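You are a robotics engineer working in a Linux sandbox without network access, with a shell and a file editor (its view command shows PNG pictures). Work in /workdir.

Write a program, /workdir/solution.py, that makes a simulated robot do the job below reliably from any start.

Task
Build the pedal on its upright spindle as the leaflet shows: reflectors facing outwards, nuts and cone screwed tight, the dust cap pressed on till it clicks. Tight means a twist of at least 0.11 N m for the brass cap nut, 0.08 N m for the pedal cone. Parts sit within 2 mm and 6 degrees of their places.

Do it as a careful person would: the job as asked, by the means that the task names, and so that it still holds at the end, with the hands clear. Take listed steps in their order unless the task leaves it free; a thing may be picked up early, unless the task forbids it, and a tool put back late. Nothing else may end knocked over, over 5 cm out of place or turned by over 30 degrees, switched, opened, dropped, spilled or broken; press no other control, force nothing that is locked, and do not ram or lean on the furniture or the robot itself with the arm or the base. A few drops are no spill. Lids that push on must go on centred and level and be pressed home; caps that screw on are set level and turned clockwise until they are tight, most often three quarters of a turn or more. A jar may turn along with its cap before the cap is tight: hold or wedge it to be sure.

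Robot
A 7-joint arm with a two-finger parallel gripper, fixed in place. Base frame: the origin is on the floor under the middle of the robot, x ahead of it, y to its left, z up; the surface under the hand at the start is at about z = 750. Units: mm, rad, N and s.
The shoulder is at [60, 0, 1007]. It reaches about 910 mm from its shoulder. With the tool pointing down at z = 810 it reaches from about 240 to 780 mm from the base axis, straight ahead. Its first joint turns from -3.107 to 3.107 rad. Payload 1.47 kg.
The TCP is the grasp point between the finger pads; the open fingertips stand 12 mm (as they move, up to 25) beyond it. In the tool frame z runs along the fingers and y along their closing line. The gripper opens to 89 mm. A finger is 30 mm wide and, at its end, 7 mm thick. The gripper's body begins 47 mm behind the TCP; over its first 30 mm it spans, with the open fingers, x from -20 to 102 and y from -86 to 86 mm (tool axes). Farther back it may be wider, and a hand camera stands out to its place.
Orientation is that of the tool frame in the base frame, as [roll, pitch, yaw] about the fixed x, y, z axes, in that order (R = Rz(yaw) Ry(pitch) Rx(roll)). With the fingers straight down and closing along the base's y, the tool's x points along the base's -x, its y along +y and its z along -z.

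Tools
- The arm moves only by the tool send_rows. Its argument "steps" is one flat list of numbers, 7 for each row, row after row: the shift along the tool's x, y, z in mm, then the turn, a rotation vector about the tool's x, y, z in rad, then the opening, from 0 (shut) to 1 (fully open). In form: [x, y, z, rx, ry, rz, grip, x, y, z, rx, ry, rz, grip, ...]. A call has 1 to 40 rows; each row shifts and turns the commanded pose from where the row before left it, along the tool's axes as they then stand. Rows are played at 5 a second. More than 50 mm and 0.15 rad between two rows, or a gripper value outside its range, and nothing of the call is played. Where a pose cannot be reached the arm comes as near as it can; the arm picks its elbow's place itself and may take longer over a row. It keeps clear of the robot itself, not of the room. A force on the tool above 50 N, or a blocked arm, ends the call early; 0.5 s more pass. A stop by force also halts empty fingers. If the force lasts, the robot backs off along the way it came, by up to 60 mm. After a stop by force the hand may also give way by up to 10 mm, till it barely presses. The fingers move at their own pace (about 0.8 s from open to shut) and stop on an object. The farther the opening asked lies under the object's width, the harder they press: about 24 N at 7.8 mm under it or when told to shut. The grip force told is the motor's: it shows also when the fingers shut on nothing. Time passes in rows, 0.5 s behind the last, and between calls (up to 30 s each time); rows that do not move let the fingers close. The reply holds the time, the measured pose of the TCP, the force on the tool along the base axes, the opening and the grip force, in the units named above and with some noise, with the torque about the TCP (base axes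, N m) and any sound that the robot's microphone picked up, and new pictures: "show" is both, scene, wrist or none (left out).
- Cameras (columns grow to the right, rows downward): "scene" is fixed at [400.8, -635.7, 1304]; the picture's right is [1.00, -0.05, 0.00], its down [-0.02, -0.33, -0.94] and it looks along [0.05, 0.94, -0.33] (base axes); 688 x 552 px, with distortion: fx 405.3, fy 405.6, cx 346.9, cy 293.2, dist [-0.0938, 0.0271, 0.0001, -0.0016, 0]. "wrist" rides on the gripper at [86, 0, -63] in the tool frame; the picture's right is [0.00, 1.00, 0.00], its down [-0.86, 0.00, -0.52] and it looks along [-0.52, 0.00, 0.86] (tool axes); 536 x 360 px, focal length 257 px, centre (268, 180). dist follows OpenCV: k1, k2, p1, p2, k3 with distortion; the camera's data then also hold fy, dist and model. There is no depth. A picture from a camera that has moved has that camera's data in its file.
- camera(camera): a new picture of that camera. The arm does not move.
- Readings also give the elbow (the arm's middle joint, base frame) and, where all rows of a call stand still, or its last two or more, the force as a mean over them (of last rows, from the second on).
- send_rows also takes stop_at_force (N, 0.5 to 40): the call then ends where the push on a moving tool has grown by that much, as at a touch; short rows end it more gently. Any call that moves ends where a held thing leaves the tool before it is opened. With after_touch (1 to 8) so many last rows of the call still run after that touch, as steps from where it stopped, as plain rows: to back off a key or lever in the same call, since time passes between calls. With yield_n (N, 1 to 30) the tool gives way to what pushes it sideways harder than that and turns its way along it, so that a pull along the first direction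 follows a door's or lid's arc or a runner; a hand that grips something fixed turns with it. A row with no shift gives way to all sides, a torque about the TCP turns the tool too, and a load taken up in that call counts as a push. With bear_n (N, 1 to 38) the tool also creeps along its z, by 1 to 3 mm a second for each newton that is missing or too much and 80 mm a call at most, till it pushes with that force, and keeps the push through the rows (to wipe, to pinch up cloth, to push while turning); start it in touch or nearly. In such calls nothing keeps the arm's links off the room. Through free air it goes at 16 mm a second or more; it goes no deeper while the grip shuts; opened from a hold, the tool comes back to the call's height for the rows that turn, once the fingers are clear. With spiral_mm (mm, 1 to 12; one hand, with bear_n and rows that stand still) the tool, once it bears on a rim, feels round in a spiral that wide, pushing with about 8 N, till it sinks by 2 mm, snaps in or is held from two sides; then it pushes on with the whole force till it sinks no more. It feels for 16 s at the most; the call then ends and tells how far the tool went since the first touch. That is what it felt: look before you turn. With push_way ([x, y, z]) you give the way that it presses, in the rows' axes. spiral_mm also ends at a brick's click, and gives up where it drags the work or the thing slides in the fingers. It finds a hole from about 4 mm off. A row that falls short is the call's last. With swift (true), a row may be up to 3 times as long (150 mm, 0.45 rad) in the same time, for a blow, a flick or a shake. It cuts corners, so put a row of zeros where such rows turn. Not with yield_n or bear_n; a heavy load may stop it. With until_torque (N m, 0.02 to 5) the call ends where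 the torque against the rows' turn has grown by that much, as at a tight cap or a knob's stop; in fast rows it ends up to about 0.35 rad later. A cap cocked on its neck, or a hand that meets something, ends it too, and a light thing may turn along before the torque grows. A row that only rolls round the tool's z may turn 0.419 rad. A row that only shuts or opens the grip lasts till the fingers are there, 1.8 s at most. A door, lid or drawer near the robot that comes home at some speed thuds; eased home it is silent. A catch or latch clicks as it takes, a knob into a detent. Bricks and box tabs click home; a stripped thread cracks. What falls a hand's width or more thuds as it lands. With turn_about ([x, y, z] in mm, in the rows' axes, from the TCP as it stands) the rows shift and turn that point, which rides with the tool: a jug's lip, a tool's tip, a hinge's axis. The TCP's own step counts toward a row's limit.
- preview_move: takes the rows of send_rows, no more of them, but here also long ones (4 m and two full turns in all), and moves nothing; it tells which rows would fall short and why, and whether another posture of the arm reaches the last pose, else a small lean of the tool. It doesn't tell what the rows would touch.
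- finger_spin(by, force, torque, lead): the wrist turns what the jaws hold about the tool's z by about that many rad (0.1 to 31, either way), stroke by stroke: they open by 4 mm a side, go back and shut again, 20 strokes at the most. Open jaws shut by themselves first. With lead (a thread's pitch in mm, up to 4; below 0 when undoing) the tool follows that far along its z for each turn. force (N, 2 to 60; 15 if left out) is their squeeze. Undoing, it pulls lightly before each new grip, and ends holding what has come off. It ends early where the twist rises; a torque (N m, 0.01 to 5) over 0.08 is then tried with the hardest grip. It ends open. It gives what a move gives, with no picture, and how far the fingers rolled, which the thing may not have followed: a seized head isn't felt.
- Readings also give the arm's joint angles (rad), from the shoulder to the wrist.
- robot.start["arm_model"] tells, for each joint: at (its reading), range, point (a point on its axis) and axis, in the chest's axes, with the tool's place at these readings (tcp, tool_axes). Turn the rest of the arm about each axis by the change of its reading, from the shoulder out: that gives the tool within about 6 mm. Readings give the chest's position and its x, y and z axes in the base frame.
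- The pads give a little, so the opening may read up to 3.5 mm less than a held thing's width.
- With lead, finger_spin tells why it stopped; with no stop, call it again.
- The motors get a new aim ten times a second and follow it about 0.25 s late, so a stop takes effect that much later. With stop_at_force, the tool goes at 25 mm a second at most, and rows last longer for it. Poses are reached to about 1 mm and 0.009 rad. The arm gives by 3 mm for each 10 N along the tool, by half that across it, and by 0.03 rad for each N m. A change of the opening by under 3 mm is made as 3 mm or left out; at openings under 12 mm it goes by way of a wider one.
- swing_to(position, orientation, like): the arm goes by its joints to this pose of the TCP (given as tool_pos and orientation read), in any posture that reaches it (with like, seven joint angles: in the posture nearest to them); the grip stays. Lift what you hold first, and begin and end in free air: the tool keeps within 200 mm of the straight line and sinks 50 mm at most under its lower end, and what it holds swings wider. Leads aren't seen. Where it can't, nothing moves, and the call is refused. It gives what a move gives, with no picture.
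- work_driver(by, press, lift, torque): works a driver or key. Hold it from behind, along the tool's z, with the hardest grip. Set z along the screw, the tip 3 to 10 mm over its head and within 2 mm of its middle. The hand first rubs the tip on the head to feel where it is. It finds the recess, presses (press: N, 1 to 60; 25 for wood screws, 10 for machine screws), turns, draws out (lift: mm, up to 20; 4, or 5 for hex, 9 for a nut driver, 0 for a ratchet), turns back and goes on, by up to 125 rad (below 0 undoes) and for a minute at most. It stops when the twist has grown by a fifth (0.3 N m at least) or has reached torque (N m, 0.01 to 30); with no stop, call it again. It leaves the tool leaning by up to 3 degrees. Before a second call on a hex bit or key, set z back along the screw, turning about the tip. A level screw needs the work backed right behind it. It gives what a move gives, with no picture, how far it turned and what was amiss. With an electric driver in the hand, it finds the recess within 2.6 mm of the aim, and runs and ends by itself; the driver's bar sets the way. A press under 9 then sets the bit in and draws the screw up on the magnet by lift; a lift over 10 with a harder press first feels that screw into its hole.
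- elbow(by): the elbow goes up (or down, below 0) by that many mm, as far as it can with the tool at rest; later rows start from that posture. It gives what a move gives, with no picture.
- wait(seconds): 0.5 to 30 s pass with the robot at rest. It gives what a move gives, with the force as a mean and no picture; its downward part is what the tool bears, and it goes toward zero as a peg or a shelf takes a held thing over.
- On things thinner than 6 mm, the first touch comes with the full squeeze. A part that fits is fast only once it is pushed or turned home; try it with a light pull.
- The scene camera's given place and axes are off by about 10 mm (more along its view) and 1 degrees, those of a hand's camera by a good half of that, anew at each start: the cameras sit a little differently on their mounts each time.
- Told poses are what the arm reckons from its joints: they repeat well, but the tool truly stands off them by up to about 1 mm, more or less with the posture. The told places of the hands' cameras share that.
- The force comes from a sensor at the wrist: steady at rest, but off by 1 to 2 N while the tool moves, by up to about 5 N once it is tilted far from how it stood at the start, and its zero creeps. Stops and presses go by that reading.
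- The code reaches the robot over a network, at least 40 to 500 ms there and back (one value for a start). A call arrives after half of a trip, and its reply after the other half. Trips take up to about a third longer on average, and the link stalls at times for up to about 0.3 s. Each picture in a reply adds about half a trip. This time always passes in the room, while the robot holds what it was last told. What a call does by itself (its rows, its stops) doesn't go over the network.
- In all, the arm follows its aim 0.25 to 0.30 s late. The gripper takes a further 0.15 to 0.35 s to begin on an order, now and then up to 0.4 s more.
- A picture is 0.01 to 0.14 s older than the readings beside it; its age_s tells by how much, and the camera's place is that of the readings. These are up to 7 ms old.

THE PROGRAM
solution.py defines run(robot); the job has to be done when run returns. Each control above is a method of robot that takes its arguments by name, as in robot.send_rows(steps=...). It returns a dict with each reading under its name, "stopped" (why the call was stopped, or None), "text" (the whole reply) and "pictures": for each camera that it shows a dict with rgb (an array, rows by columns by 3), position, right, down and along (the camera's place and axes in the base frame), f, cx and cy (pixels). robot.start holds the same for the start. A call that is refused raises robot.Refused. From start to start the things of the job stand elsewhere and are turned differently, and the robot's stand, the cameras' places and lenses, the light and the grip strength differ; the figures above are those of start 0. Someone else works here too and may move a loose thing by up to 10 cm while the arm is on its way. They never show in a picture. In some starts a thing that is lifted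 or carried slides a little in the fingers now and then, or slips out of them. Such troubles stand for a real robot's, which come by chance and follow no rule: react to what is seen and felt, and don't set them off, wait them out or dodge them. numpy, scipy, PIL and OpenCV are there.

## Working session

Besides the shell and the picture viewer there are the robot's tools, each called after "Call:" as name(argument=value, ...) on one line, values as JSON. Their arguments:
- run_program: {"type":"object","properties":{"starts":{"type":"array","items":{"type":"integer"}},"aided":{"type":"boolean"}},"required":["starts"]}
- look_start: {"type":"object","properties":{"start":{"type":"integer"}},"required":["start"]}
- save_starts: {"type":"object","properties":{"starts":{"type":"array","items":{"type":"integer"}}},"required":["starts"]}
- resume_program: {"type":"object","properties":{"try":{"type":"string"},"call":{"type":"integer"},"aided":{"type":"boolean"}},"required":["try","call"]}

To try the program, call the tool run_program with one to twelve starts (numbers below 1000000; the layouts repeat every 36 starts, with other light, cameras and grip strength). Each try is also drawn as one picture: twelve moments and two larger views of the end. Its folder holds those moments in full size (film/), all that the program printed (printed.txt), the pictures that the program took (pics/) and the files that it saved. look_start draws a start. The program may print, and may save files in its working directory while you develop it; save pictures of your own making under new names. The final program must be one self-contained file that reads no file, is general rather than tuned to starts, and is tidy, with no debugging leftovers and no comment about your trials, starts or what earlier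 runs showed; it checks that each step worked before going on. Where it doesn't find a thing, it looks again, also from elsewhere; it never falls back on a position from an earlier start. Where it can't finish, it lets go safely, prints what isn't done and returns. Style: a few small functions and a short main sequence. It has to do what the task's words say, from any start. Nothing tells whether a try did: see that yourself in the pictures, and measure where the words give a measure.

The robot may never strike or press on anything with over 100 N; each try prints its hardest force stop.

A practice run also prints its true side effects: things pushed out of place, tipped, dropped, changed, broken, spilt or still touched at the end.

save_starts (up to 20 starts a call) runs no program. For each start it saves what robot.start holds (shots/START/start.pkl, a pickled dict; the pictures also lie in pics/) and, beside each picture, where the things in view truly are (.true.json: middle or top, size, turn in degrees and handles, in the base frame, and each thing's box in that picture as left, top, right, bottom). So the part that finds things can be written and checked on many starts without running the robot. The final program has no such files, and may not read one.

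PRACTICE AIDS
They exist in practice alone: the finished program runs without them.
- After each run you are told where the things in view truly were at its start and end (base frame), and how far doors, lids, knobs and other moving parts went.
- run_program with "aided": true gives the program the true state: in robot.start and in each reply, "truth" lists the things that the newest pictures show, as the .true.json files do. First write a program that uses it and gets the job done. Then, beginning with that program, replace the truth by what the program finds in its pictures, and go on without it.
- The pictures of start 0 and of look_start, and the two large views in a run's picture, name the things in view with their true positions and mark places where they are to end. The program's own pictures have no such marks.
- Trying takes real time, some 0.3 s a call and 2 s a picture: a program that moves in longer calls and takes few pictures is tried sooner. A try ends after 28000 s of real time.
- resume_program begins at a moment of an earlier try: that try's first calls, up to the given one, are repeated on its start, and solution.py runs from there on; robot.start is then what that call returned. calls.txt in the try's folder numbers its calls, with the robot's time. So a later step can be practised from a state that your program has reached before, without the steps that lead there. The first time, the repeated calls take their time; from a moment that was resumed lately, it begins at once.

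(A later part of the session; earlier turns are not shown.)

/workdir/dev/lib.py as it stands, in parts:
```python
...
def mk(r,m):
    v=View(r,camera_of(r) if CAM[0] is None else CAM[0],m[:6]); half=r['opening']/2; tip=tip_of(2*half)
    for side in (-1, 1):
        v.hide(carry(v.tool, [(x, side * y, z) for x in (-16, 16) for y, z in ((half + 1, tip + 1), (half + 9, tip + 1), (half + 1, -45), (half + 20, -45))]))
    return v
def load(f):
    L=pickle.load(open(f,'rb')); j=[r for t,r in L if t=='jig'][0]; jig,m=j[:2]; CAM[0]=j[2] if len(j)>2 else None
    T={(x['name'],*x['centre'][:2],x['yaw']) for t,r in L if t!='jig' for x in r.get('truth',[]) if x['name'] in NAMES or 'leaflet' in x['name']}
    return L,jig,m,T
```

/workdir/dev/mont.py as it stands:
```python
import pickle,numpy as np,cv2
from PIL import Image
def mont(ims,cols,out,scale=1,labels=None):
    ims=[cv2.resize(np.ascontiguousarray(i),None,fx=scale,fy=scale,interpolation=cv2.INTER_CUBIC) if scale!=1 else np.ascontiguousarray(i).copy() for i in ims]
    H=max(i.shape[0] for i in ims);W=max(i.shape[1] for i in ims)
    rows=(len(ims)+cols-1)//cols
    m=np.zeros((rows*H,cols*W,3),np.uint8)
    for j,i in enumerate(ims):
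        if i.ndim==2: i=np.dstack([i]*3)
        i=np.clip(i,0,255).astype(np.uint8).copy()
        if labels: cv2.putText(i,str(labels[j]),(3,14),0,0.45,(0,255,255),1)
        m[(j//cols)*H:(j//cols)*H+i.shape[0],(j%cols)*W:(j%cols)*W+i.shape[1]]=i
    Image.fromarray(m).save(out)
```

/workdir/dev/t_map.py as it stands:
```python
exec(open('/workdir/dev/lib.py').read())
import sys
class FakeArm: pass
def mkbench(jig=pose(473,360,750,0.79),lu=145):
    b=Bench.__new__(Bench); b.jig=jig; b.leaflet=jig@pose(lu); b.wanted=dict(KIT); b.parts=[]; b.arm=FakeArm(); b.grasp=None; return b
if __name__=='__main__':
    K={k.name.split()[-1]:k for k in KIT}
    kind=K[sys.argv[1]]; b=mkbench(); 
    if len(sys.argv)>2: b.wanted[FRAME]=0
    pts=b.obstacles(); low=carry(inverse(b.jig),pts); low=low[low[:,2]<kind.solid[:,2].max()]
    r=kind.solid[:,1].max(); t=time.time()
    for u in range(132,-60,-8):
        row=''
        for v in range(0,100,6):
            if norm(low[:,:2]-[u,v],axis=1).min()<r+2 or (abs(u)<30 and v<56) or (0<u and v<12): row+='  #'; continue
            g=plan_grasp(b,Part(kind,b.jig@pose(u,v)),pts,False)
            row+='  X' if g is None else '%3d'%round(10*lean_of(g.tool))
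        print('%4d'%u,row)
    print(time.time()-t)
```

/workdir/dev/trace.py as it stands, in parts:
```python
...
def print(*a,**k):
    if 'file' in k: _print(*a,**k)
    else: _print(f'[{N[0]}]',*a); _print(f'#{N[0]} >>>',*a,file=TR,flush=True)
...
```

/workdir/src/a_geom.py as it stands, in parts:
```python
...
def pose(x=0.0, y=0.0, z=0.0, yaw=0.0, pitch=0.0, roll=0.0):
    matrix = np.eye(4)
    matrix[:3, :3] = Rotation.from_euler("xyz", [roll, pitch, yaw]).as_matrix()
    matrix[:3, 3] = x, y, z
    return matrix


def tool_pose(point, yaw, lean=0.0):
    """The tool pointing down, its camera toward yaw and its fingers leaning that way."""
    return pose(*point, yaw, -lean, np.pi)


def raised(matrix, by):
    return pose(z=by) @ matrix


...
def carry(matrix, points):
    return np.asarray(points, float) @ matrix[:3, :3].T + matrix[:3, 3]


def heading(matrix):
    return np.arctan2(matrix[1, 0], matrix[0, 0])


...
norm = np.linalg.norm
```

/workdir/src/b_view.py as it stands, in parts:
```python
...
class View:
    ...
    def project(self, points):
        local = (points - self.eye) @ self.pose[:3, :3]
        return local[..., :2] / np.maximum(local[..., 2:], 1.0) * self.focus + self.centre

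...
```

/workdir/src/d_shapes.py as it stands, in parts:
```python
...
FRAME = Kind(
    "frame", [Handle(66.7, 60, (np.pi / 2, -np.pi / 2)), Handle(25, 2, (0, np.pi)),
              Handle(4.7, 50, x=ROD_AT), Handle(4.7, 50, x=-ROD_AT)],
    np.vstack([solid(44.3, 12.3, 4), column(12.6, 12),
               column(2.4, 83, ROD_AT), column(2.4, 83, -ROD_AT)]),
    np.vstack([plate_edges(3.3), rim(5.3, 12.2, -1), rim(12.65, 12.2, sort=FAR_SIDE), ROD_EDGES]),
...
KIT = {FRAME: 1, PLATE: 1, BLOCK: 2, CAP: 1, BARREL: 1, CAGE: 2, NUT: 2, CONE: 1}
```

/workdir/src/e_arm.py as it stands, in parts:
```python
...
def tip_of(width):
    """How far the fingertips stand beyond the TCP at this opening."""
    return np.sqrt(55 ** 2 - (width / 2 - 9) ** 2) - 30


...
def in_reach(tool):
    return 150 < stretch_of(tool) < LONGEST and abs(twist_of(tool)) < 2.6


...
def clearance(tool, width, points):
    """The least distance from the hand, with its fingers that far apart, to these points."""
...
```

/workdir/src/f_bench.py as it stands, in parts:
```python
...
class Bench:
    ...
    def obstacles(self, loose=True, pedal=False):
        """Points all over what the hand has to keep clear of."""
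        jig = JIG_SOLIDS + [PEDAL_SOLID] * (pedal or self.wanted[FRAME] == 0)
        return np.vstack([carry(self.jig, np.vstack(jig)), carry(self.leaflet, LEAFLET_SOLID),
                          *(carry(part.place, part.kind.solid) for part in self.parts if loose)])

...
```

View /workdir/start0/pics/000_scene.png

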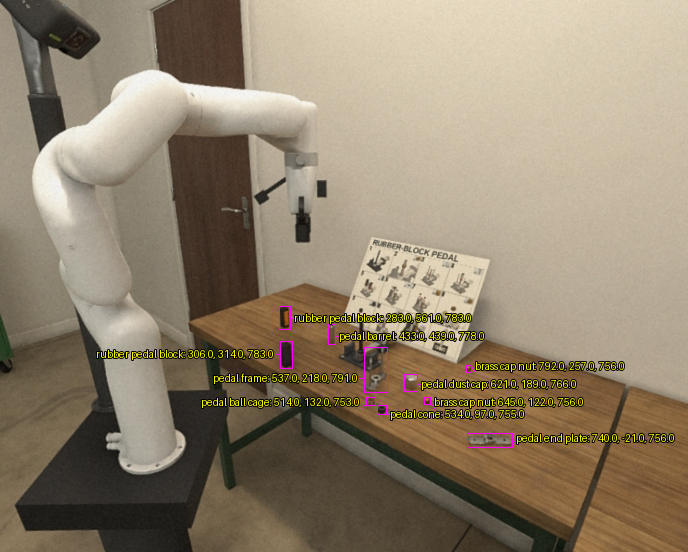

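```bash
cd /workdir && for s in 1 2 3 4 5 7 9 10 11 12; do echo "== $s"; cat runs/036_start$s/printed.txt | cut -c1-200; done; sed -n 120,200p runs/036_start7/trace.txt | cut -c1-220
```

```text
== 1
[223] Taking the part anew: the part slid in the fingers.
[246] Looking again: the part slipped out of the fingers.
[310] Looking again: the part is no longer where it stood.
[452] Taking the part anew: the part slid in the fingers.
[475] Taking the part anew: the part slid in the fingers.
[498] Taking the part anew: the part slid in the fingers.
[719] The pedal is built.
== 2
[275] Taking the part anew: the part slid in the fingers.
[409] Taking the part anew: the part slid in the fingers.
[606] The pedal is built.
== 3
[113] Looking again: the part is no longer where it stood.
[140] Looking again: the part is no longer where it stood.
[167] Looking again: the part is no longer where it stood.
[195] Looking again: the part is no longer where it stood.
[226] Looking again: the part is no longer where it stood.
[254] Stopped: too many attempts failed. Not done: lower ball cage, frame, barrel, first rubber block, second rubber block, end plate, first cap nut, second cap nut, upper ball cage, cone, dust cap.
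== 4
[382] Stopped: there is no room for the fingers at the cone. Not done: cone, dust cap.
== 5
[419] Stopped: there is no room for the fingers at the ball cage. Not done: upper ball cage, cone, dust cap.
== 7
[178] Looking again: the part slipped out of the fingers.
[203] Looking again: the frame was not found.
[228] Looking again: the frame was not found.
[254] Looking again: the frame was not found.
[279] Looking again: the frame was not found.
[304] Stopped: too many attempts failed. Not done: frame, barrel, first rubber block, second rubber block, end plate, first cap nut, second cap nut, upper ball cage, cone, dust cap.
== 9
[136] Taking the part anew: the part slid in the fingers.
[591] The pedal is built.
== 10
[215] Taking the part anew: the part slid in the fingers.
[239] Taking the part anew: the part slid in the fingers.
[523] The pedal is built.
== 11
[411] Stopped: there is no room for the fingers at the ball cage. Not done: upper ball cage, cone, dust cap.
== 12
[189] Looking again: the part slipped out of the fingers.
[207] Looking again: the frame was not found.
[225] Looking again: the frame was not found.
[245] Looking again: the frame was not found.
[263] Looking again: the frame was not found.
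[281] Stopped: too many attempts failed. Not done: frame, barrel, first rubber block, second rubber block, end plate, first cap nut, second cap nut, upper ball cage, cone, dust cap.
#115 held [ 0.02 -0.2   0.    0.  ] 0.971 [ 0.57  0.2  27.27] 18.6
116 take<fetch<put_on 3  t269.6 r219 [-69.4 -39.8 117.8] y0.00 F [-0.6  0.  -0.7] Tz 0.0 w 18.6 22.6 
117 take<fetch<put_on 2  t270.8 r221 [-69.3 -40.2 177.4] y-0.00 F [-0.4 -0.1 -0.6] Tz -0.01 w 18.6 21.7 
118 travel<bring<put_on 11  t273.8 r225 [  0.1  -0.  177.4] y1.57 F [-0.5 -0.1 -0.3] Tz -0.02 w 18.6 22.6 
119 look<bring<put_on 2 {'show': 'wrist'} t274.9 r227 [ -0.1  -0.1 177.2] y1.57 F [-0.6 -0.1 -0.4] Tz -0.02 w 18.6 22.9 
#119 carried [ 0.37 -0.13  0.    0.  ] 0.657
120 insert<put_on<persist 1  t276.0 r228 [ -0.2  -0.3 162.8] y1.57 F [-0.4 -0.4 -0.4] Tz -0.01 w 18.6 22.6 
121 lower<insert<put_on 26 {'stop_at_force': 5} t282.7 r237 [-0.3 -0.4 92.8] y1.57 F [-0.4 -0.3 -0.5] Tz 0.0 w 18.6 22.5 
#121 poke 0 [-0.1   0.02 -2.5 ]
122 grip<let_go<put_on 3  t284.5 r239 [-0.2 -0.4 92.9] y1.57 F [-0.4 -0.3 -0.2] Tz -0.01 w 24.7 0.0 
123 let_go<put_on<persist 3  t285.8 r240 [ -0.5  -0.3 178.9] y1.57 F [-0.7 -0.6 -0.4] Tz 0.0 w 24.7 0.1 
124 travel<look<seated 1  t287.3 r241 [  0.2   0.2 179.1] y1.57 F [-0.3 -0.3 -0.6] Tz -0.01 w 50.2 0.1 
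125 look<look<seated 2 {'show': 'wrist'} t288.4 r242 [  0.1   0.4 179.1] y1.57 F [-0.4 -0.4 -0.5] Tz -0.01 w 50.2 0.0 
126 travel<look<seated 22  t293.7 r245 [  0.   -0.4 178.4] y-1.57 F [-0.5 -0.1 -0.4] Tz 0.0 w 50.2 0.0 
127 look<look<seated 2 {'show': 'wrist'} t294.9 r246 [  0.2  -0.4 178.4] y-1.56 F [-0.4 -0.3 -0.3] Tz 0.0 w 50.2 0.0 
#127 seated lower ball cage [ 0.22 -0.24 -0.44  0.  ] 0.656
#127 ===== frame
#127 state saved
128 travel<take<shift 4  t296.9 r248 [-27.2 -93.  176.9] y-1.04 F [-0.2 -0.4 -0.1] Tz -0.01 w 32.7 0.0 
129 take<shift<clear_round_fixture 2  t298.9 r249 [-27.7 -92.7 118. ] y-1.05 F [-0.1 -0.4 -0.3] Tz -0.01 w 32.7 0.0 
130 take<shift<clear_round_fixture 3 {'stop_at_force': 5} t303.1 r252 [-27.7 -92.9  30.8] y-1.05 F [-0.1 -0.4 -0.2] Tz -0.01 w 32.7 0.0 
131 look<take<shift 2 {'show': 'wrist'} t305.1 r253 [-27.5 -93.3  26.8] y-1.05 F [-0.3 -0.4 -0.2] Tz 0.0 w 32.7 0.1 
#131 before ball cage [-0.02 -0.45  0.    0.  ] 0.961 lean -0.0
132 grip<take<shift 3  t307.2 r255 [-27.5 -93.3  26.8] y-1.05 F [-0.4 -0.4 -0.1] Tz 0.0 w 18.2 22.5 
133 look<take<shift 2 {'show': 'wrist'} t308.4 r257 [-27.5 -93.3  26.8] y-1.05 F [-0.3 -0.4 -0.1] Tz 0.0 w 18.2 22.9 
#133 held [ 0.   -0.15  0.    0.  ] 0.956 [ 0.03  0.15 26.78] 18.2
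134 take<shift<clear_round_fixture 3  t309.9 r259 [-28.3 -92.9 117.4] y-1.05 F [-0.1 -0.7 -0.3] Tz -0.02 w 18.2 22.0 
135 take<shift<clear_round_fixture 2  t311.0 r261 [-27.2 -93.3 176.6] y-1.05 F [-0.4 -0.2 -0.3] Tz 0.0 w 18.2 22.7 
136 travel<set_down<shift 6  t313.0 r264 [ -19.4 -169.6  177.4] y-0.27 F [-0.3 -0.3 -0.4] Tz -0.01 w 18.2 22.5 
137 set_down<shift<clear_round_fixture 2  t314.2 r265 [ -18.9 -169.8  116.8] y-0.27 F [-0.2 -0.5 -0.1] Tz 0.0 w 18.2 22.2 
138 set_down<shift<clear_round_fixture 2  t315.3 r267 [ -20.3 -169.7   46.8] y-0.27 F [-0.5 -0.4  0. ] Tz 0.0 w 18.2 23.1 
139 lower<set_down<shift 18 {'stop_at_force': 3} t319.6 r272 [ -19.9 -169.8   26.7] y-0.27 F [-0.4 -0.3  0.1] Tz -0.01 w 18.2 22.5 stopped in row 18: the force on the tool changed by as much as was ask
#139 set down [ 0.06  0.02 -0.1 ]
140 grip<let_go<set_down 3  t321.6 r273 [ -19.8 -169.8   26.7] y-0.27 F [-0.5 -0.2 -0.2] Tz 0.0 w 32.7 0.1 
141 let_go<set_down<shift 3  t322.9 r273 [ -19.9 -169.8  116.5] y-0.27 F [-0.1 -0.3 -0.6] Tz 0.0 w 32.7 0.1 
142 let_go<set_down<shift 2  t324.1 r274 [ -20.  -168.8  178.7] y-0.27 F [-0.2 -0.2 -0.3] Tz -0.01 w 32.7 0.0 
143 travel<look<close_views 14  t327.6 r276 [ -19.6 -169.3  176.1] y1.75 F [-0.4 -0.4 -0.4] Tz -0.01 w 32.7 0.1 
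144 look<look<close_views 2 {'show': 'wrist'} t328.8 r276 [ -19.4 -169.3  176.2] y1.75 F [-0.5 -0.4 -0.2] Tz -0.01 w 32.7 0.1 
145 travel<look<close_views 15  t332.6 r278 [ -19.6 -169.8  175.9] y-0.35 F [-0.3 -0.4 -0.4] Tz 0.0 w 32.7 0.0 
146 look<look<close_views 2 {'show': 'wrist'} t333.8 r280 [ -19.6 -169.9  176. ] y-0.35 F [-0.3 -0.4 -0.3] Tz 0.0 w 32.7 0.1 
147 travel<look<close_views 15  t337.7 r281 [ -19.6 -169.1  176. ] y-2.45 F [-0.6 -0.4 -0.3] Tz -0.01 w 32.7 0.1 
148 look<look<close_views 2 {'show': 'wrist'} t338.9 r283 [ -19.7 -169.5  176. ] y-2.45 F [-0.6 -0.4 -0.4] Tz 0.0 w 32.7 0.2 
149 travel<take<shift 26  t346.1 r287 [ -0.5  76.3 214.8] y1.28 F [-0.6 -0.6 -0.3] Tz -0.02 w 36.9 0.0 
150 take<shift<clear_round_fixture 2  t347.2 r288 [ -0.7  75.9 155.2] y1.28 F [-0.4 -0.3 -0.2] Tz -0.02 w 36.9 0.2 
151 take<shift<clear_round_fixture 3 {'stop_at_force': 5} t351.4 r291 [-1.4 76.1 67.5] y1.28 F [-0.6 -0.5 -0.2] Tz 0.0 w 36.9 0.1 
152 look<take<shift 2 {'show': 'wrist'} t352.6 r292 [-0.9 75.8 64.8] y1.28 F [-0.6 -0.4 -0.3] Tz 0.0 w 36.9 0.0 
#152 before rubber block [-0.09 -0.48  0.   -0.  ] 0.983 lean 0.0
153 grip<take<shift 3  t354.7 r294 [-0.8 75.7 65. ] y1.28 F [-0.1 -0.5 -0.1] Tz 0.0 w 22.0 23.6 
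154 look<take<shift 2 {'show': 'wrist'} t355.9 r296 [-0.9 75.8 65. ] y1.28 F [-0.3 -0.4  0.1] Tz -0.01 w 22.0 23.9 
#154 held [-0.69 -0.01  0.    0.  ] 0.769 [ 1.24  0.69 64.96] 22.0
155 take<shift<clear_round_fixture 3  t357.4 r298 [ -1.3  76.2 154.7] y1.28 F [-0.6 -0.3 -0.7] Tz -0.02 w 22.0 23.6 
156 take<shift<clear_round_fixture 2  t358.6 r299 [ -0.7  75.9 214.9] y1.28 F [-0.6 -0.4 -0.9] Tz 0.0 w 22.0 24.2 
157 travel<set_down<shift 8  t361.2 r302 [ 59.2 131.  215.4] y0.27 F [-0.8 -0.4 -0.9] Tz 0.0 w 22.0 23.6 
158 set_down<shift<clear_round_fixture 2  t362.4 r303 [ 58.9 130.6 154.5] y0.28 F [-0.6 -0.5 -0.8] Tz -0.01 w 22.0 23.6 
159 set_down<shift<clear_round_fixture 2  t363.6 r304 [ 58.5 130.4  84.6] y0.28 F [-0.7 -0.3 -0.9] Tz -0.01 w 22.0 23.7 
160 lower<set_down<shift 18 {'stop_at_force': 3} t367.8 r309 [ 58.3 130.2  64.9] y0.28 F [-0.8 -0.6  0. ] Tz 0.0 w 22.0 23.5 stopped in row 17: the force on the tool changed by as much as was ask
#160 set down [-0.65 -0.45 -0.09]
161 grip<let_go<set_down 3  t369.6 r310 [ 58.3 130.2  64.9] y0.28 F [-0.7 -0.4 -0.5] Tz 0.0 w 37.6 0.0 
162 let_go<set_down<shift 3  t371.0 r311 [ 58.1 129.9 154.7] y0.28 F [-0.8 -0.5 -0.7] Tz -0.02 w 37.6 0.0 
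163 let_go<set_down<shift 1  t371.9 r312 [ 58.5 130.1 178.7] y0.28 F [-0.8 -0.4 -0.5] Tz -0.01 w 37.6 0.1 
164 travel<look<close_views 15  t375.7 r314 [ 60.1 130.4 175.8] y2.38 F [-0.8 -0.4 -0.5] Tz -0.01 w 37.6 0.0 
165 look<look<close_views 2 {'show': 'wrist'} t376.9 r315 [ 60.1 130.4 175.8] y2.38 F [-0.8 -0.5 -0.5] Tz -0.01 w 37.6 0.0 
166 travel<look<close_views 15  t380.8 r317 [ 60.2 130.5 175.7] y0.28 F [-0.7 -0.6 -0.5] Tz 0.0 w 37.6 0.0 
167 look<look<close_views 2 {'show': 'wrist'} t381.9 r318 [ 60.2 130.5 175.7] y0.28 F [-0.6 -0.4 -0.5] Tz 0.0 w 37.6 0.1 
168 travel<look<close_views 15  t385.8 r320 [ 60.2 130.1 176.1] y-1.83 F [-0.9 -0.5 -0.4] Tz 0.0 w 37.6 0.1 
169 look<look<close_views 2 {'show': 'wrist'} t387.0 r321 [ 60.2 130.1 176.1] y-1.82 F [-0.9 -0.4 -0.5] Tz 0.0 w 37.6 0.1 
170 travel<take<fetch 8  t390.4 r324 [-22.5 178.6 230.3] y-0.77 F [-0.5 -0.4 -0.5] Tz -0.01 w 80.9 0.0 
171 take<fetch<put_on 2  t391.6 r324 [-21.2 179.3 169.4] y-0.79 F [-0.8 -0.2 -0.2] Tz 0.0 w 80.9 0.1 
172 take<fetch<put_on 3 {'stop_at_force': 5} t395.9 r327 [-22.1 179.9  82.4] y-0.79 F [-1.  -0.3 -0.4] Tz -0.01 w 80.9 0.0 
173 look<take<fetch 2 {'show': 'wrist'} t397.0 r328 [-22.3 179.6  79.4] y-0.79 F [-0.9 -0.1 -0.5] Tz -0.01 w 80.9 0.1 
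#173 before frame [-0.28  0.2   0.    0.  ] 0.779 lean -0.0
174 grip<take<fetch 3  t399.1 r330 [-22.1 179.8  79.6] y-0.79 F [-0.8 -0.1  0. ] Tz -0.01 w 66.9 26.0 
175 look<take<fetch 2 {'show': 'wrist'} t400.4 r332 [-22.2 179.7  79.6] y-0.79 F [-0.5  0.1  0.2] Tz -0.01 w 66.9 25.9 
#175 held [-0.07  0.    0.    0.  ] 0.79 [-0.14  0.07 79.58] 66.9
176 take<fetch<put_on 3  t401.9 r333 [-22.9 179.1 168.9] y-0.79 F [-0.8 -0.2 -1.3] Tz -0.02 w 66.9 26.0 
177 take<fetch<put_on 2  t403.1 r335 [-22.9 180.2 229.2] y-0.79 F [-0.9 -0.3 -0.8] Tz -0.01 w 66.9 0.0 
178 travel<bring<put_on 6  t403.9 r335 [-21.8 171.9 229. ] y-0.76 F [-0.9 -0.2 -0.5] Tz -0.01 w 56.6 0.0 heard: thud | stopped in row 1: the held thing left the tool; the commanded pose is 
#178 >>> Looking again: the part slipped out of the fingers.
179 grip<let_go<persist 3  t405.5 r336 [-21.7 171.9 228.7] y-0.76 F [-0.9 -0.3 -0.5] Tz -0.01 w 56.6 0.0 
180 let_go<persist<run 1  t406.4 r337 [-21.7 171.9 228.7] y-0.76 F [-1.  -0.3 -0.5] Tz -0.01 w 56.6 0.1 
181 travel<look<sweep 9  t409.0 r339 [108.4 340.1 326.9] y0.00 F [-0.6 -0.1 -0.5] Tz -0.03 w 56.6 0.0 
```

```bash
cd /workdir && cp -r src src_036 && cat > dev/t_stance.py <<'E'
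exec(open('/workdir/dev/t_map.py').read().split("if __name__")[0])
K={k.name.split()[-1]:k for k in KIT}
kind=K[sys.argv[1]]; b=mkbench()
if len(sys.argv)>2: b.wanted[FRAME]=0
pts=b.obstacles(); h=kind.handles[-1]
ST=[(0,0),(0,6),(0,-6),(0,12),(0,-12),(.2,6),(.2,14),(-.2,-6),(-.2,-14),(.4,14),(-.4,-14),(.6,14),(.8,14),(.2,0),(-.2,0),(.4,7),(-.4,-7)]
for u,v in [(41,24),(44,24),(48,24),(52,24),(58,24),(41,30),(44,30),(48,30),(52,30),(58,30),(41,36),(44,36),(52,36),(58,36),(41,42),(44,47),(52,47),(108,30),(108,36),(116,34),(124,34),(124,45),(130,60)]:
    res=[]
    P=pts[norm((pts-carry(b.jig,[u,v,0]))[:,:2],axis=1)<200]
    for lean,inset in ST:
        best=(0,0,0)
        for yaw in np.radians(np.arange(0,360,15)):
            z=max(h.z,1+15*abs(np.sin(lean))-inset*np.sin(lean))
            tool=tool_pose(carry(b.jig,[u,v,z]),heading(b.jig)+yaw,lean)@pose(inset,0,-tip_of(h.width))
            if not in_reach(tool): continue
            for gap in (4,2.5):
                c=clearance(tool,h.width+2*gap,P)
                if c>best[0]:
                    c=min([c]+[clearance(raised(tool,k),h.width+2*gap,P) for k in (15,30,80)])
                    if c>best[0]: best=(c,round(np.degrees(yaw)),gap)
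        res.append(best[0])
    print('%3d %3d'%(u,v),' '.join('%4.1f'%r for r in res))
print('       ',' '.join('%4.1f'%s[0] for s in ST)); print('       ',' '.join('%4d'%s[1] for s in ST))
E
time python3 dev/t_stance.py cage; grep -h "jig \[" runs/036_start{4,5,11}/trace.txt | cut -c1-700
```

```text
 41  24  0.0  0.0  0.0  0.0  0.0  0.0  0.0  0.0  0.0  0.0  0.0  0.0  0.0  0.0  0.0  0.0  0.0
 44  24  0.0  0.0  0.0  0.0  0.0  0.0  0.0  0.0  0.0  0.0  0.0  0.0  0.0  0.0  0.0  0.0  0.0
 48  24  0.0  0.0  0.0  0.0  0.0  0.0  0.0  0.0  0.0  0.0  0.0  0.0  0.0  0.0  0.0  0.0  0.0
 52  24  0.0  0.0  0.0  0.0  0.0  0.0  0.0  0.0  0.0  0.0  0.0  0.0  0.0  0.0  0.0  0.0  0.0
 58  24  0.0  0.0  0.0  0.3  0.3  0.0  0.0  0.0  0.0  0.0  0.0  0.0  0.0  0.0  0.0  0.0  0.0
 41  30  0.0  0.0  0.0  0.0  0.0  0.0  0.0  0.0  0.0  0.0  0.0  0.0  0.0  0.0  0.0  0.0  0.0
 44  30  0.0  0.0  0.0  0.0  0.0  0.0  0.0  0.0  0.0  0.0  0.0  0.0  0.0  0.0  0.0  0.0  0.0
 48  30  0.0  0.0  0.0  0.0  0.0  0.0  0.0  0.0  0.0  0.0  0.0  0.0  0.0  0.0  0.0  0.0  0.0
 52  30  0.0  0.0  0.0  0.0  0.0  0.0  0.0  0.0  0.0  0.0  0.0  0.0  0.0  0.0  0.0  0.0  0.0
 58  30  0.0  0.1  0.1  2.1  2.1  0.0  0.0  0.0  0.0  0.0  0.0  0.0  0.0  0.0  0.0  0.0  0.0
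 41  36  0.0  0.0  0.0  0.0  0.0  0.0  0.0  0.0  0.0  0.0  0.0  0.0  0.0  0.0  0.0  0.0  0.0
 44  36  0.0  0.0  0.0  0.0  0.0  0.0  0.0  0.0  0.0  0.0  0.0  0.0  0.0  0.0  0.0  0.0  0.0
 52  36  0.3  0.0  0.0  2.1  2.1  0.0  0.0  0.0  0.0  0.0  0.0  0.0  0.0  0.0  0.0  0.0  0.0
 58  36  0.6  2.2  2.2  2.9  2.9  0.0  1.3  0.0  1.3  2.0  2.0  0.0  0.0  0.8  0.8  0.0  0.0
 41  42  0.0  2.0  0.0  2.0  0.0  0.0  0.0  0.0  0.0  0.0  0.0  0.0  0.0  0.0  0.0  0.0  0.9
 44  47  0.5  5.0  0.0  4.4  0.0  0.0  0.0  0.0  0.0  0.0  0.7  0.0  0.0  0.0  0.4  0.0  1.2
 52  47  3.0  2.1  2.1  2.2  2.1  1.9  0.8  1.6  0.8  1.7  1.7  2.1  1.4  2.3  2.3  1.2  2.0
108  30  0.0  0.0  0.0  2.0  2.0  0.0  0.0  0.0  0.0  0.0  0.0  0.0  0.0  0.0  0.0  0.0  0.0
108  36  0.0  2.0  2.0  7.6  7.6  0.0  4.7  0.0  4.7  0.0  0.0  0.0  0.0  0.0  0.0  0.0  0.0
116  34  0.0  0.2  0.2  0.2  0.2  0.0  2.2  0.0  2.2  0.0  0.0  0.0  0.0  0.0  0.0  0.0  0.0
124  34  0.0  0.2  0.2  1.4  1.4  0.0  0.6  0.0  0.0  0.0  0.0  0.0  0.0  0.0  0.0  0.0  0.0
124  45  0.0  2.4  0.2  5.2  1.8  0.0  3.7  0.0  0.0  0.0  0.0  0.0  1.9  1.9  1.9  1.3  1.3
130  60  0.0  2.1  0.0  3.6  0.1  0.0  0.1  0.0  0.0  0.0  0.0  2.2  3.3  0.0  0.0  3.1  0.0
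         0.0  0.0  0.0  0.0  0.0  0.2  0.2 -0.2 -0.2  0.4 -0.4  0.6  0.8  0.2 -0.2  0.4 -0.4
           0    6   -6   12  -12    6   14   -6  -14   14  -14   14   14    0    0    7   -7
#103 jig [472.8  360.45 749.74] 0.792 [ 2.57  4.36  8.73 -0.   -0.    0.01] [('dust cap', [-14.0, -314.0]), ('ball cage', [-71.0, -201.0]), ('cap nut', [72.0, -197.0]), ('end plate', [-56.0, -122.0]), ('ball cage', [-101.0, -41.0]), ('frame', [-59.0, 48.0]), ('barrel', [13.0, 156.0]), ('cap nut', [-8.0, -229.0]), ('rubber block', [-71.0, 156.0]), ('rubber block', [-132.0, 71.0]), ('cone', [40.0, 47.0])]
#114 jig [544.24 148.85 749.81] 0.777 [-1.57  5.19  8.84  0.01  0.   -0.  ] [('dust cap', [40.0, -202.0]), ('cap nut', [-63.0, -301.0]), ('end plate', [63.0, -288.0]), ('cap nut', [56.0, -95.0]), ('barrel', [76.0, 250.0]), ('ball cage', [-65.0, -127.0]), ('ball cage', [52.0, 40.0]), ('frame', [-72.0, 250.0]), ('cone', [-124.0, -210.0]), ('rubber block', [-18.0, 141.0]), ('rubber block', [-132.0, 371.0])]
#114 jig [ 390.01 -379.67  750.  ] 0.001 [-5.11  0.87 -5.77  0.01  0.   -0.01] [('dust cap', [89.0, -314.0]), ('cap nut', [-58.0, -216.0]), ('end plate', [-124.0, -285.0]), ('cap nut', [-127.0, -178.0]), ('ball cage', [193.0, 272.0]), ('frame', [-128.0, -60.0]), ('barrel', [7.0, -87.0]), ('ball cage', [43.0, 39.0]), ('rubber block', [-101.0, 408.0]), ('cone', [-70.0, -153.0]), ('rubber block', [-62.0, 150.0])]
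real	0m26.632s
user	0m21.309s
sys	0m5.469s
```

```bash
cd /workdir && ls shots | wc -l; ls shots/0 shots/0/pics; python3 - <<'E'
import json,glob,numpy as np
f=sorted(glob.glob('/workdir/shots/0/pics/*.true.json'))
for x in f:
    d=json.load(open(x)); print(x); 
    for t in (d if isinstance(d,list) else d.get('things',d)): print('  ',{k:v for k,v in t.items() if k!='box'})
    break
E
cat lay.py
```

```text
39
shots/0:
pics
start.pkl

shots/0/pics:
000_scene.json
000_scene.png
000_scene.true.json
000_wrist.json
000_wrist.png
000_wrist.true.json
/workdir/shots/0/pics/000_scene.true.json
   {'name': 'pedal ball cage', 'centre': [514.0, 132.0, 753.0], 'size': [19.0, 19.0, 7.0], 'yaw': 32.0, 'tilt': 0, 'foot_top_z': [750.0, 757.0]}
   {'name': 'pedal frame', 'centre': [537.0, 218.0, 791.0], 'size': [88.0, 25.0, 83.0], 'yaw': 55.0, 'tilt': 0, 'foot_top_z': [750.0, 833.0]}
   {'name': 'pedal barrel', 'centre': [433.0, 439.0, 778.0], 'size': [19.0, 19.0, 57.0], 'yaw': -7.0, 'tilt': 0, 'foot_top_z': [750.0, 807.0]}
   {'name': 'rubber pedal block', 'centre': [283.0, 561.0, 783.0], 'size': [23.0, 24.0, 66.0], 'yaw': -47.0, 'tilt': 0, 'foot_top_z': [750.0, 816.0]}
   {'name': 'rubber pedal block', 'centre': [306.0, 314.0, 783.0], 'size': [23.0, 24.0, 66.0], 'yaw': 121.0, 'tilt': 0, 'foot_top_z': [750.0, 816.0]}
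   {'name': 'pedal end plate', 'centre': [740.0, -21.0, 756.0], 'size': [88.0, 25.0, 12.0], 'yaw': 174.0, 'tilt': 0, 'foot_top_z': [750.0, 763.0]}
   {'name': 'pedal ball cage', 'centre': [467.0, 482.0, 753.0], 'size': [19.0, 19.0, 7.0], 'yaw': 6.0, 'tilt': 0, 'foot_top_z': [750.0, 757.0]}
   {'name': 'brass cap nut', 'centre': [645.0, 122.0, 756.0], 'size': [15.0, 15.0, 13.0], 'yaw': -169.0, 'tilt': 0, 'foot_top_z': [750.0, 763.0]}
   {'name': 'brass cap nut', 'centre': [792.0, 257.0, 756.0], 'size': [15.0, 15.0, 13.0], 'yaw': 107.0, 'tilt': 0, 'foot_top_z': [750.0, 763.0]}
   {'name': 'pedal cone', 'centre': [534.0, 97.0, 755.0], 'size': [19.0, 18.0, 11.0], 'yaw': 41.0, 'tilt': 0, 'foot_top_z': [750.0, 761.0]}
   {'name': 'pedal dust cap', 'centre': [621.0, 189.0, 766.0], 'size': [31.0, 31.0, 32.0], 'yaw': 52.0, 'tilt': 0, 'foot_top_z': [750.0, 781.0]}
import json,pickle,numpy as np,glob
for i in list(range(38))+[72]:
    d=pickle.load(open(f'shots/{i}/start.pkl','rb'))
    th={}
    for c in ('scene','wrist'):
        for t in json.load(open(f'shots/{i}/pics/000_{c}.true.json'))['things']:
            th[(t['name'],tuple(t['centre']))]=t
    print(i,d['tool_pos'],d['orientation'][2],'j',d['joint angles'],'f',d['pictures']['wrist']['f'],'chest',d['chest position'],len(th), d['pictures']['scene']['position'])
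    print('    ',' '.join(f"{k[0].split()[-1]}({k[1][0]:.0f},{k[1][1]:.0f},{t['foot_top_z'][0]:.0f}|{np.hypot(*k[1][:2]):.0f}{'' if t['tilt']==0 else ' T%s'%t['tilt']})" for k,t in sorted(th.items())))
```

```bash
cd /workdir && cat > dev/t_finger.py <<'E'
exec(open('/workdir/dev/lib.py').read())
from PIL import Image
L,jig,m,T=load('/workdir/runs/036_start7/log.pkl')
P={r['n']:r for t,r in L if t!='jig'}
ims=[]
for n in (131,173):
    r=P[n]; v=mk(r,m); half=r['opening']/2; tip=tip_of(2*half); k=3
    im=np.clip(255*(v.rgb/255)**0.6,0,255).astype(np.uint8); im=cv2.resize(im,None,fx=k,fy=k,interpolation=cv2.INTER_CUBIC)
    for d in range(0,50,4):
        for y,c in ((0,(0,255,0)),(7,(255,255,0)),(10,(0,255,255)),(14,(255,0,0))):
            for s in (-1,1):
                q=(v.project(carry(v.tool,[15,s*(half+y),tip-d]))+0.5)*k
                cv2.circle(im,(int(q[0]),int(q[1])),2,c,-1)
    ims.append(im[450:1080,200:1400])
Image.fromarray(np.vstack(ims)).save('pics/a.png')
E
python3 dev/t_finger.py
```

```text
(no output)
```

View /workdir/pics/a.png

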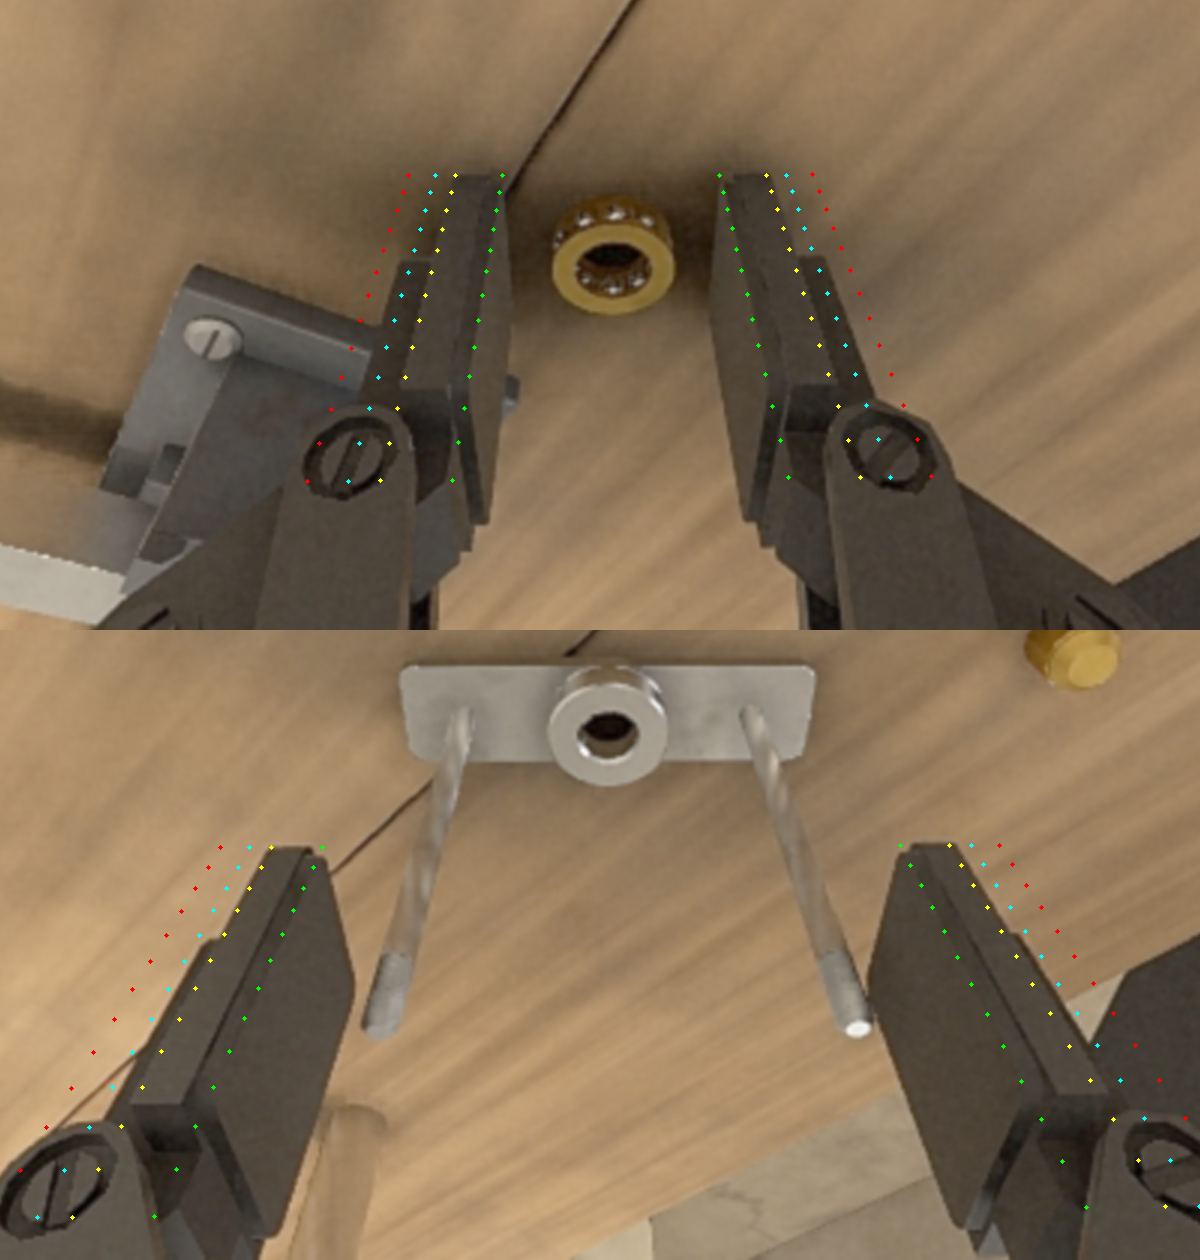

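```bash
cd /workdir && python3 - <<'E'
import pickle,glob,numpy as np,re,collections
names=collections.Counter(); seen={}
for f in sorted(glob.glob('runs/*/log.pkl')):
    s=int(re.search(r'start(\d+)',f)[1])
    try: L=pickle.load(open(f,'rb'))
    except Exception as e: continue
    try:
        j=[r for t,r in L if t=='jig']
    except Exception: continue
    if not j: continue
    jig=j[0][0]
    T={}
    for t,r in L[:40]:
        if t!='jig' and isinstance(r,dict):
            for x in r.get('truth',[]): names[x['name']]+=1; T.setdefault((x['name'],tuple(x['centre'])),x)
    if T and s%36 not in seen:
        seen[s%36]=1
        P=[(n.split()[-1],(np.linalg.inv(jig)@[*c,1])[:2].round().astype(int).tolist()) for n,c in T]
        print(s,[p for p in P if abs(p[1][1])<90 and 'leaf' not in p[0]])
print(names,len(seen))
E
```

```text
108 []
109 [('cage', [65, 36]), ('plate', [-98, -13])]
110 [('barrel', [-7, -83]), ('block', [53, 40]), ('cage', [107, 40]), ('cap', [59, -56])]
111 [('plate', [-131, -27]), ('cage', [104, -89]), ('cone', [54, -31]), ('cap', [15, -89])]
119 [('frame', [-129, -60]), ('barrel', [6, -87]), ('cage', [42, 39])]
123 [('frame', [19, -80]), ('cage', [-61, -72]), ('nut', [49, 57])]
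125 [('frame', [-73, 39]), ('barrel', [81, 41]), ('block', [6, 80]), ('nut', [73, -37])]
128 [('cage', [65, -44]), ('nut', [-78, -77]), ('cone', [6, -65])]
179 [('barrel', [84, 56]), ('nut', [-96, 40]), ('nut', [-139, -2])]
10 [('frame', [66, 78]), ('barrel', [-74, -13]), ('nut', [-107, 75]), ('cone', [-5, -76])]
12 [('frame', [86, 76]), ('barrel', [-119, -1]), ('cage', [87, -65]), ('cone', [-39, -78])]
13 [('nut', [48, 46]), ('cap', [-73, 28])]
4 [('cage', [-100, -42]), ('frame', [-58, 48]), ('block', [-131, 70]), ('cone', [41, 46])]
5 [('cage', [53, 40])]
7 [('block', [0, 76]), ('cage', [-70, -40])]
8 [('cage', [-64, -26]), ('cage', [-123, 34])]
9 [('barrel', [57, -30]), ('nut', [-91, -35]), ('cone', [50, -84])]
Counter({'rubber pedal block': 1674, 'pedal ball cage': 1586, 'brass cap nut': 1554, 'pedal frame': 837, 'pedal barrel': 837, 'pedal end plate': 837, 'pedal dust cap': 837, 'pedal cone': 804, 'pedal leaflet': 721, 'light switch rocker': 6}) 17
```

```bash
cd /workdir && grep -h -B4 "left the tool" runs/03[3-6]*/trace.txt | cut -c1-170 | head -80; grep -l "left the tool" runs/*/trace.txt runs/*/printed.txt
```

```text
168 grip<take<shift 3  t375.9 r202 [-4.  92.3 31.6] y-0.41 F [0.2 0.5 0.4] Tz 0.0 w 25.1 26.5 
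169 look<take<shift 2 {'show': 'wrist'} t377.2 r203 [-4.  92.3 31.6] y-0.41 F [0.4 0.4 0.5] Tz 0.0 w 25.1 25.9 
#169 held [-0.01 -0.84  0.    0.  ] 0.702 [-0.36 -0.84 31.62] 25.1
170 take<shift<clear_round_fixture 3  t379.0 r205 [ -4.5  93.  121.5] y-0.41 F [ 0.7  0.3 -0.5] Tz 0.0 w 25.1 25.7 
171 take<shift<clear_round_fixture 2  t380.5 r206 [ -4.3  92.1 182. ] y-0.41 F [0.3 0.3 0.4] Tz -0.01 w 15.1 0.0 stopped in row 2: the held thing left the tool; the comma
--
229 look<take<shift 2 {'show': 'wrist'} t512.9 r279 [-14.8  88.6  35.5] y-1.00 F [0.6 0.5 2.7] Tz 0.0 w 25.1 26.0 
#229 held [-0.51  0.31  0.   -0.  ] 0.356 [12.49 -0.01 33.72] 25.1
230 take<shift<clear_round_fixture 3  t514.8 r281 [-15.2  88.9 124.4] y-1.00 F [ 0.2  0.6 -0.1] Tz 0.01 w 25.1 25.9 
231 take<shift<clear_round_fixture 2  t516.1 r282 [-15.7  88.7 184.4] y-1.00 F [ 0.2  0.8 -0.6] Tz 0.01 w 25.1 25.5 
232 travel<set_down<shift 11  t519.3 r285 [-44.  366.7 185.3] y0.48 F [0.1 0.8 0. ] Tz 0.03 w 15.1 0.0 heard: thud | stopped in row 11: the held thing left the tool; the 
--
307 grip<take<fetch 3  t703.6 r381 [-79.2 150.1  59.9] y0.26 F [-0.2  0.8  0.4] Tz 0.0 w 18.9 22.8 
308 look<take<fetch 2 {'show': 'wrist'} t705.0 r383 [-79.2 150.1  59.9] y0.26 F [-0.2  0.7  0.4] Tz 0.01 w 18.9 22.9 
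#308 held [-0.85  0.34  0.    0.  ] 0.344 [-0.19 -0.34 59.91] 18.9
309 take<fetch<put_on 3  t706.8 r384 [-79.1 149.8 150.5] y0.26 F [0.  0.5 0.2] Tz -0.01 w 17.6 0.8 heard: thud
310 take<fetch<put_on 2  t707.9 r384 [-79.2 149.9 157.9] y0.26 F [-0.1  0.6  0.3] Tz -0.01 w 9.7 0.1 stopped in row 1: the held thing left the tool; the commanded pose is
--
243 look<take<fetch 2 {'show': 'wrist'} t502.8 r449 [ 20.5 208.9  68.8] y-0.27 F [ 0.1  0.6 -0.6] Tz 0.01 w 23.2 25.1 
#243 held [ 0.06  0.03  0.   -0.  ] 0.773 [-1.1  -0.03 68.76] 23.2
244 take<fetch<put_on 3  t504.1 r450 [ 20.  208.9 158.3] y-0.27 F [ 0.2  0.6 -1.5] Tz 0.0 w 23.2 25.1 
245 take<fetch<put_on 2  t505.1 r451 [ 19.7 208.6 218.6] y-0.27 F [ 0.4  0.5 -1.1] Tz 0.0 w 23.2 24.9 
246 travel<bring<put_on 9  t506.5 r453 [ 10.3  91.6 218.4] y-0.90 F [ 0.4  0.8 -0.4] Tz 0.01 w 13.3 0.1 heard: thud | stopped in row 5: the held thing left the tool; the 
--
187 lower<insert<put_on 7 {'stop_at_force': 5} t392.1 r355 [ -0.5  -0.9 119.6] y-0.00 F [1.4 2.9 0.9] Tz -0.02 w 64.4 24.0 stopped in row 6: the force on the tool changed
#187 poke 28 [-0.64 -0.8   4.7 ]
188 lower<insert<put_on 7 {'stop_at_force': 5} t393.6 r357 [  1.8  -0.2 119.2] y-0.00 F [ 0.1 -0.5  0.5] Tz -0.04 w 64.4 23.5 stopped in row 5: the force on the tool chan
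#188 poke 29 [ 1.66 -0.1   4.3 ]
189 lower<insert<put_on 7 {'stop_at_force': 5} t394.8 r358 [ -2.2   0.8 117.4] y-0.00 F [0.2 0.4 0. ] Tz -0.03 w 55.2 0.1 stopped in row 4: the held thing left the tool; 
--
175 look<take<fetch 2 {'show': 'wrist'} t400.4 r332 [-22.2 179.7  79.6] y-0.79 F [-0.5  0.1  0.2] Tz -0.01 w 66.9 25.9 
#175 held [-0.07  0.    0.    0.  ] 0.79 [-0.14  0.07 79.58] 66.9
176 take<fetch<put_on 3  t401.9 r333 [-22.9 179.1 168.9] y-0.79 F [-0.8 -0.2 -1.3] Tz -0.02 w 66.9 26.0 
177 take<fetch<put_on 2  t403.1 r335 [-22.9 180.2 229.2] y-0.79 F [-0.9 -0.3 -0.8] Tz -0.01 w 66.9 0.0 
178 travel<bring<put_on 6  t403.9 r335 [-21.8 171.9 229. ] y-0.76 F [-0.9 -0.2 -0.5] Tz -0.01 w 56.6 0.0 heard: thud | stopped in row 1: the held thing left the tool; the
runs/018_start6/trace.txt
runs/035_start6/trace.txt
runs/036_start1/trace.txt
runs/036_start12/trace.txt
runs/036_start7/trace.txt
runs/018_start6/printed.txt
```

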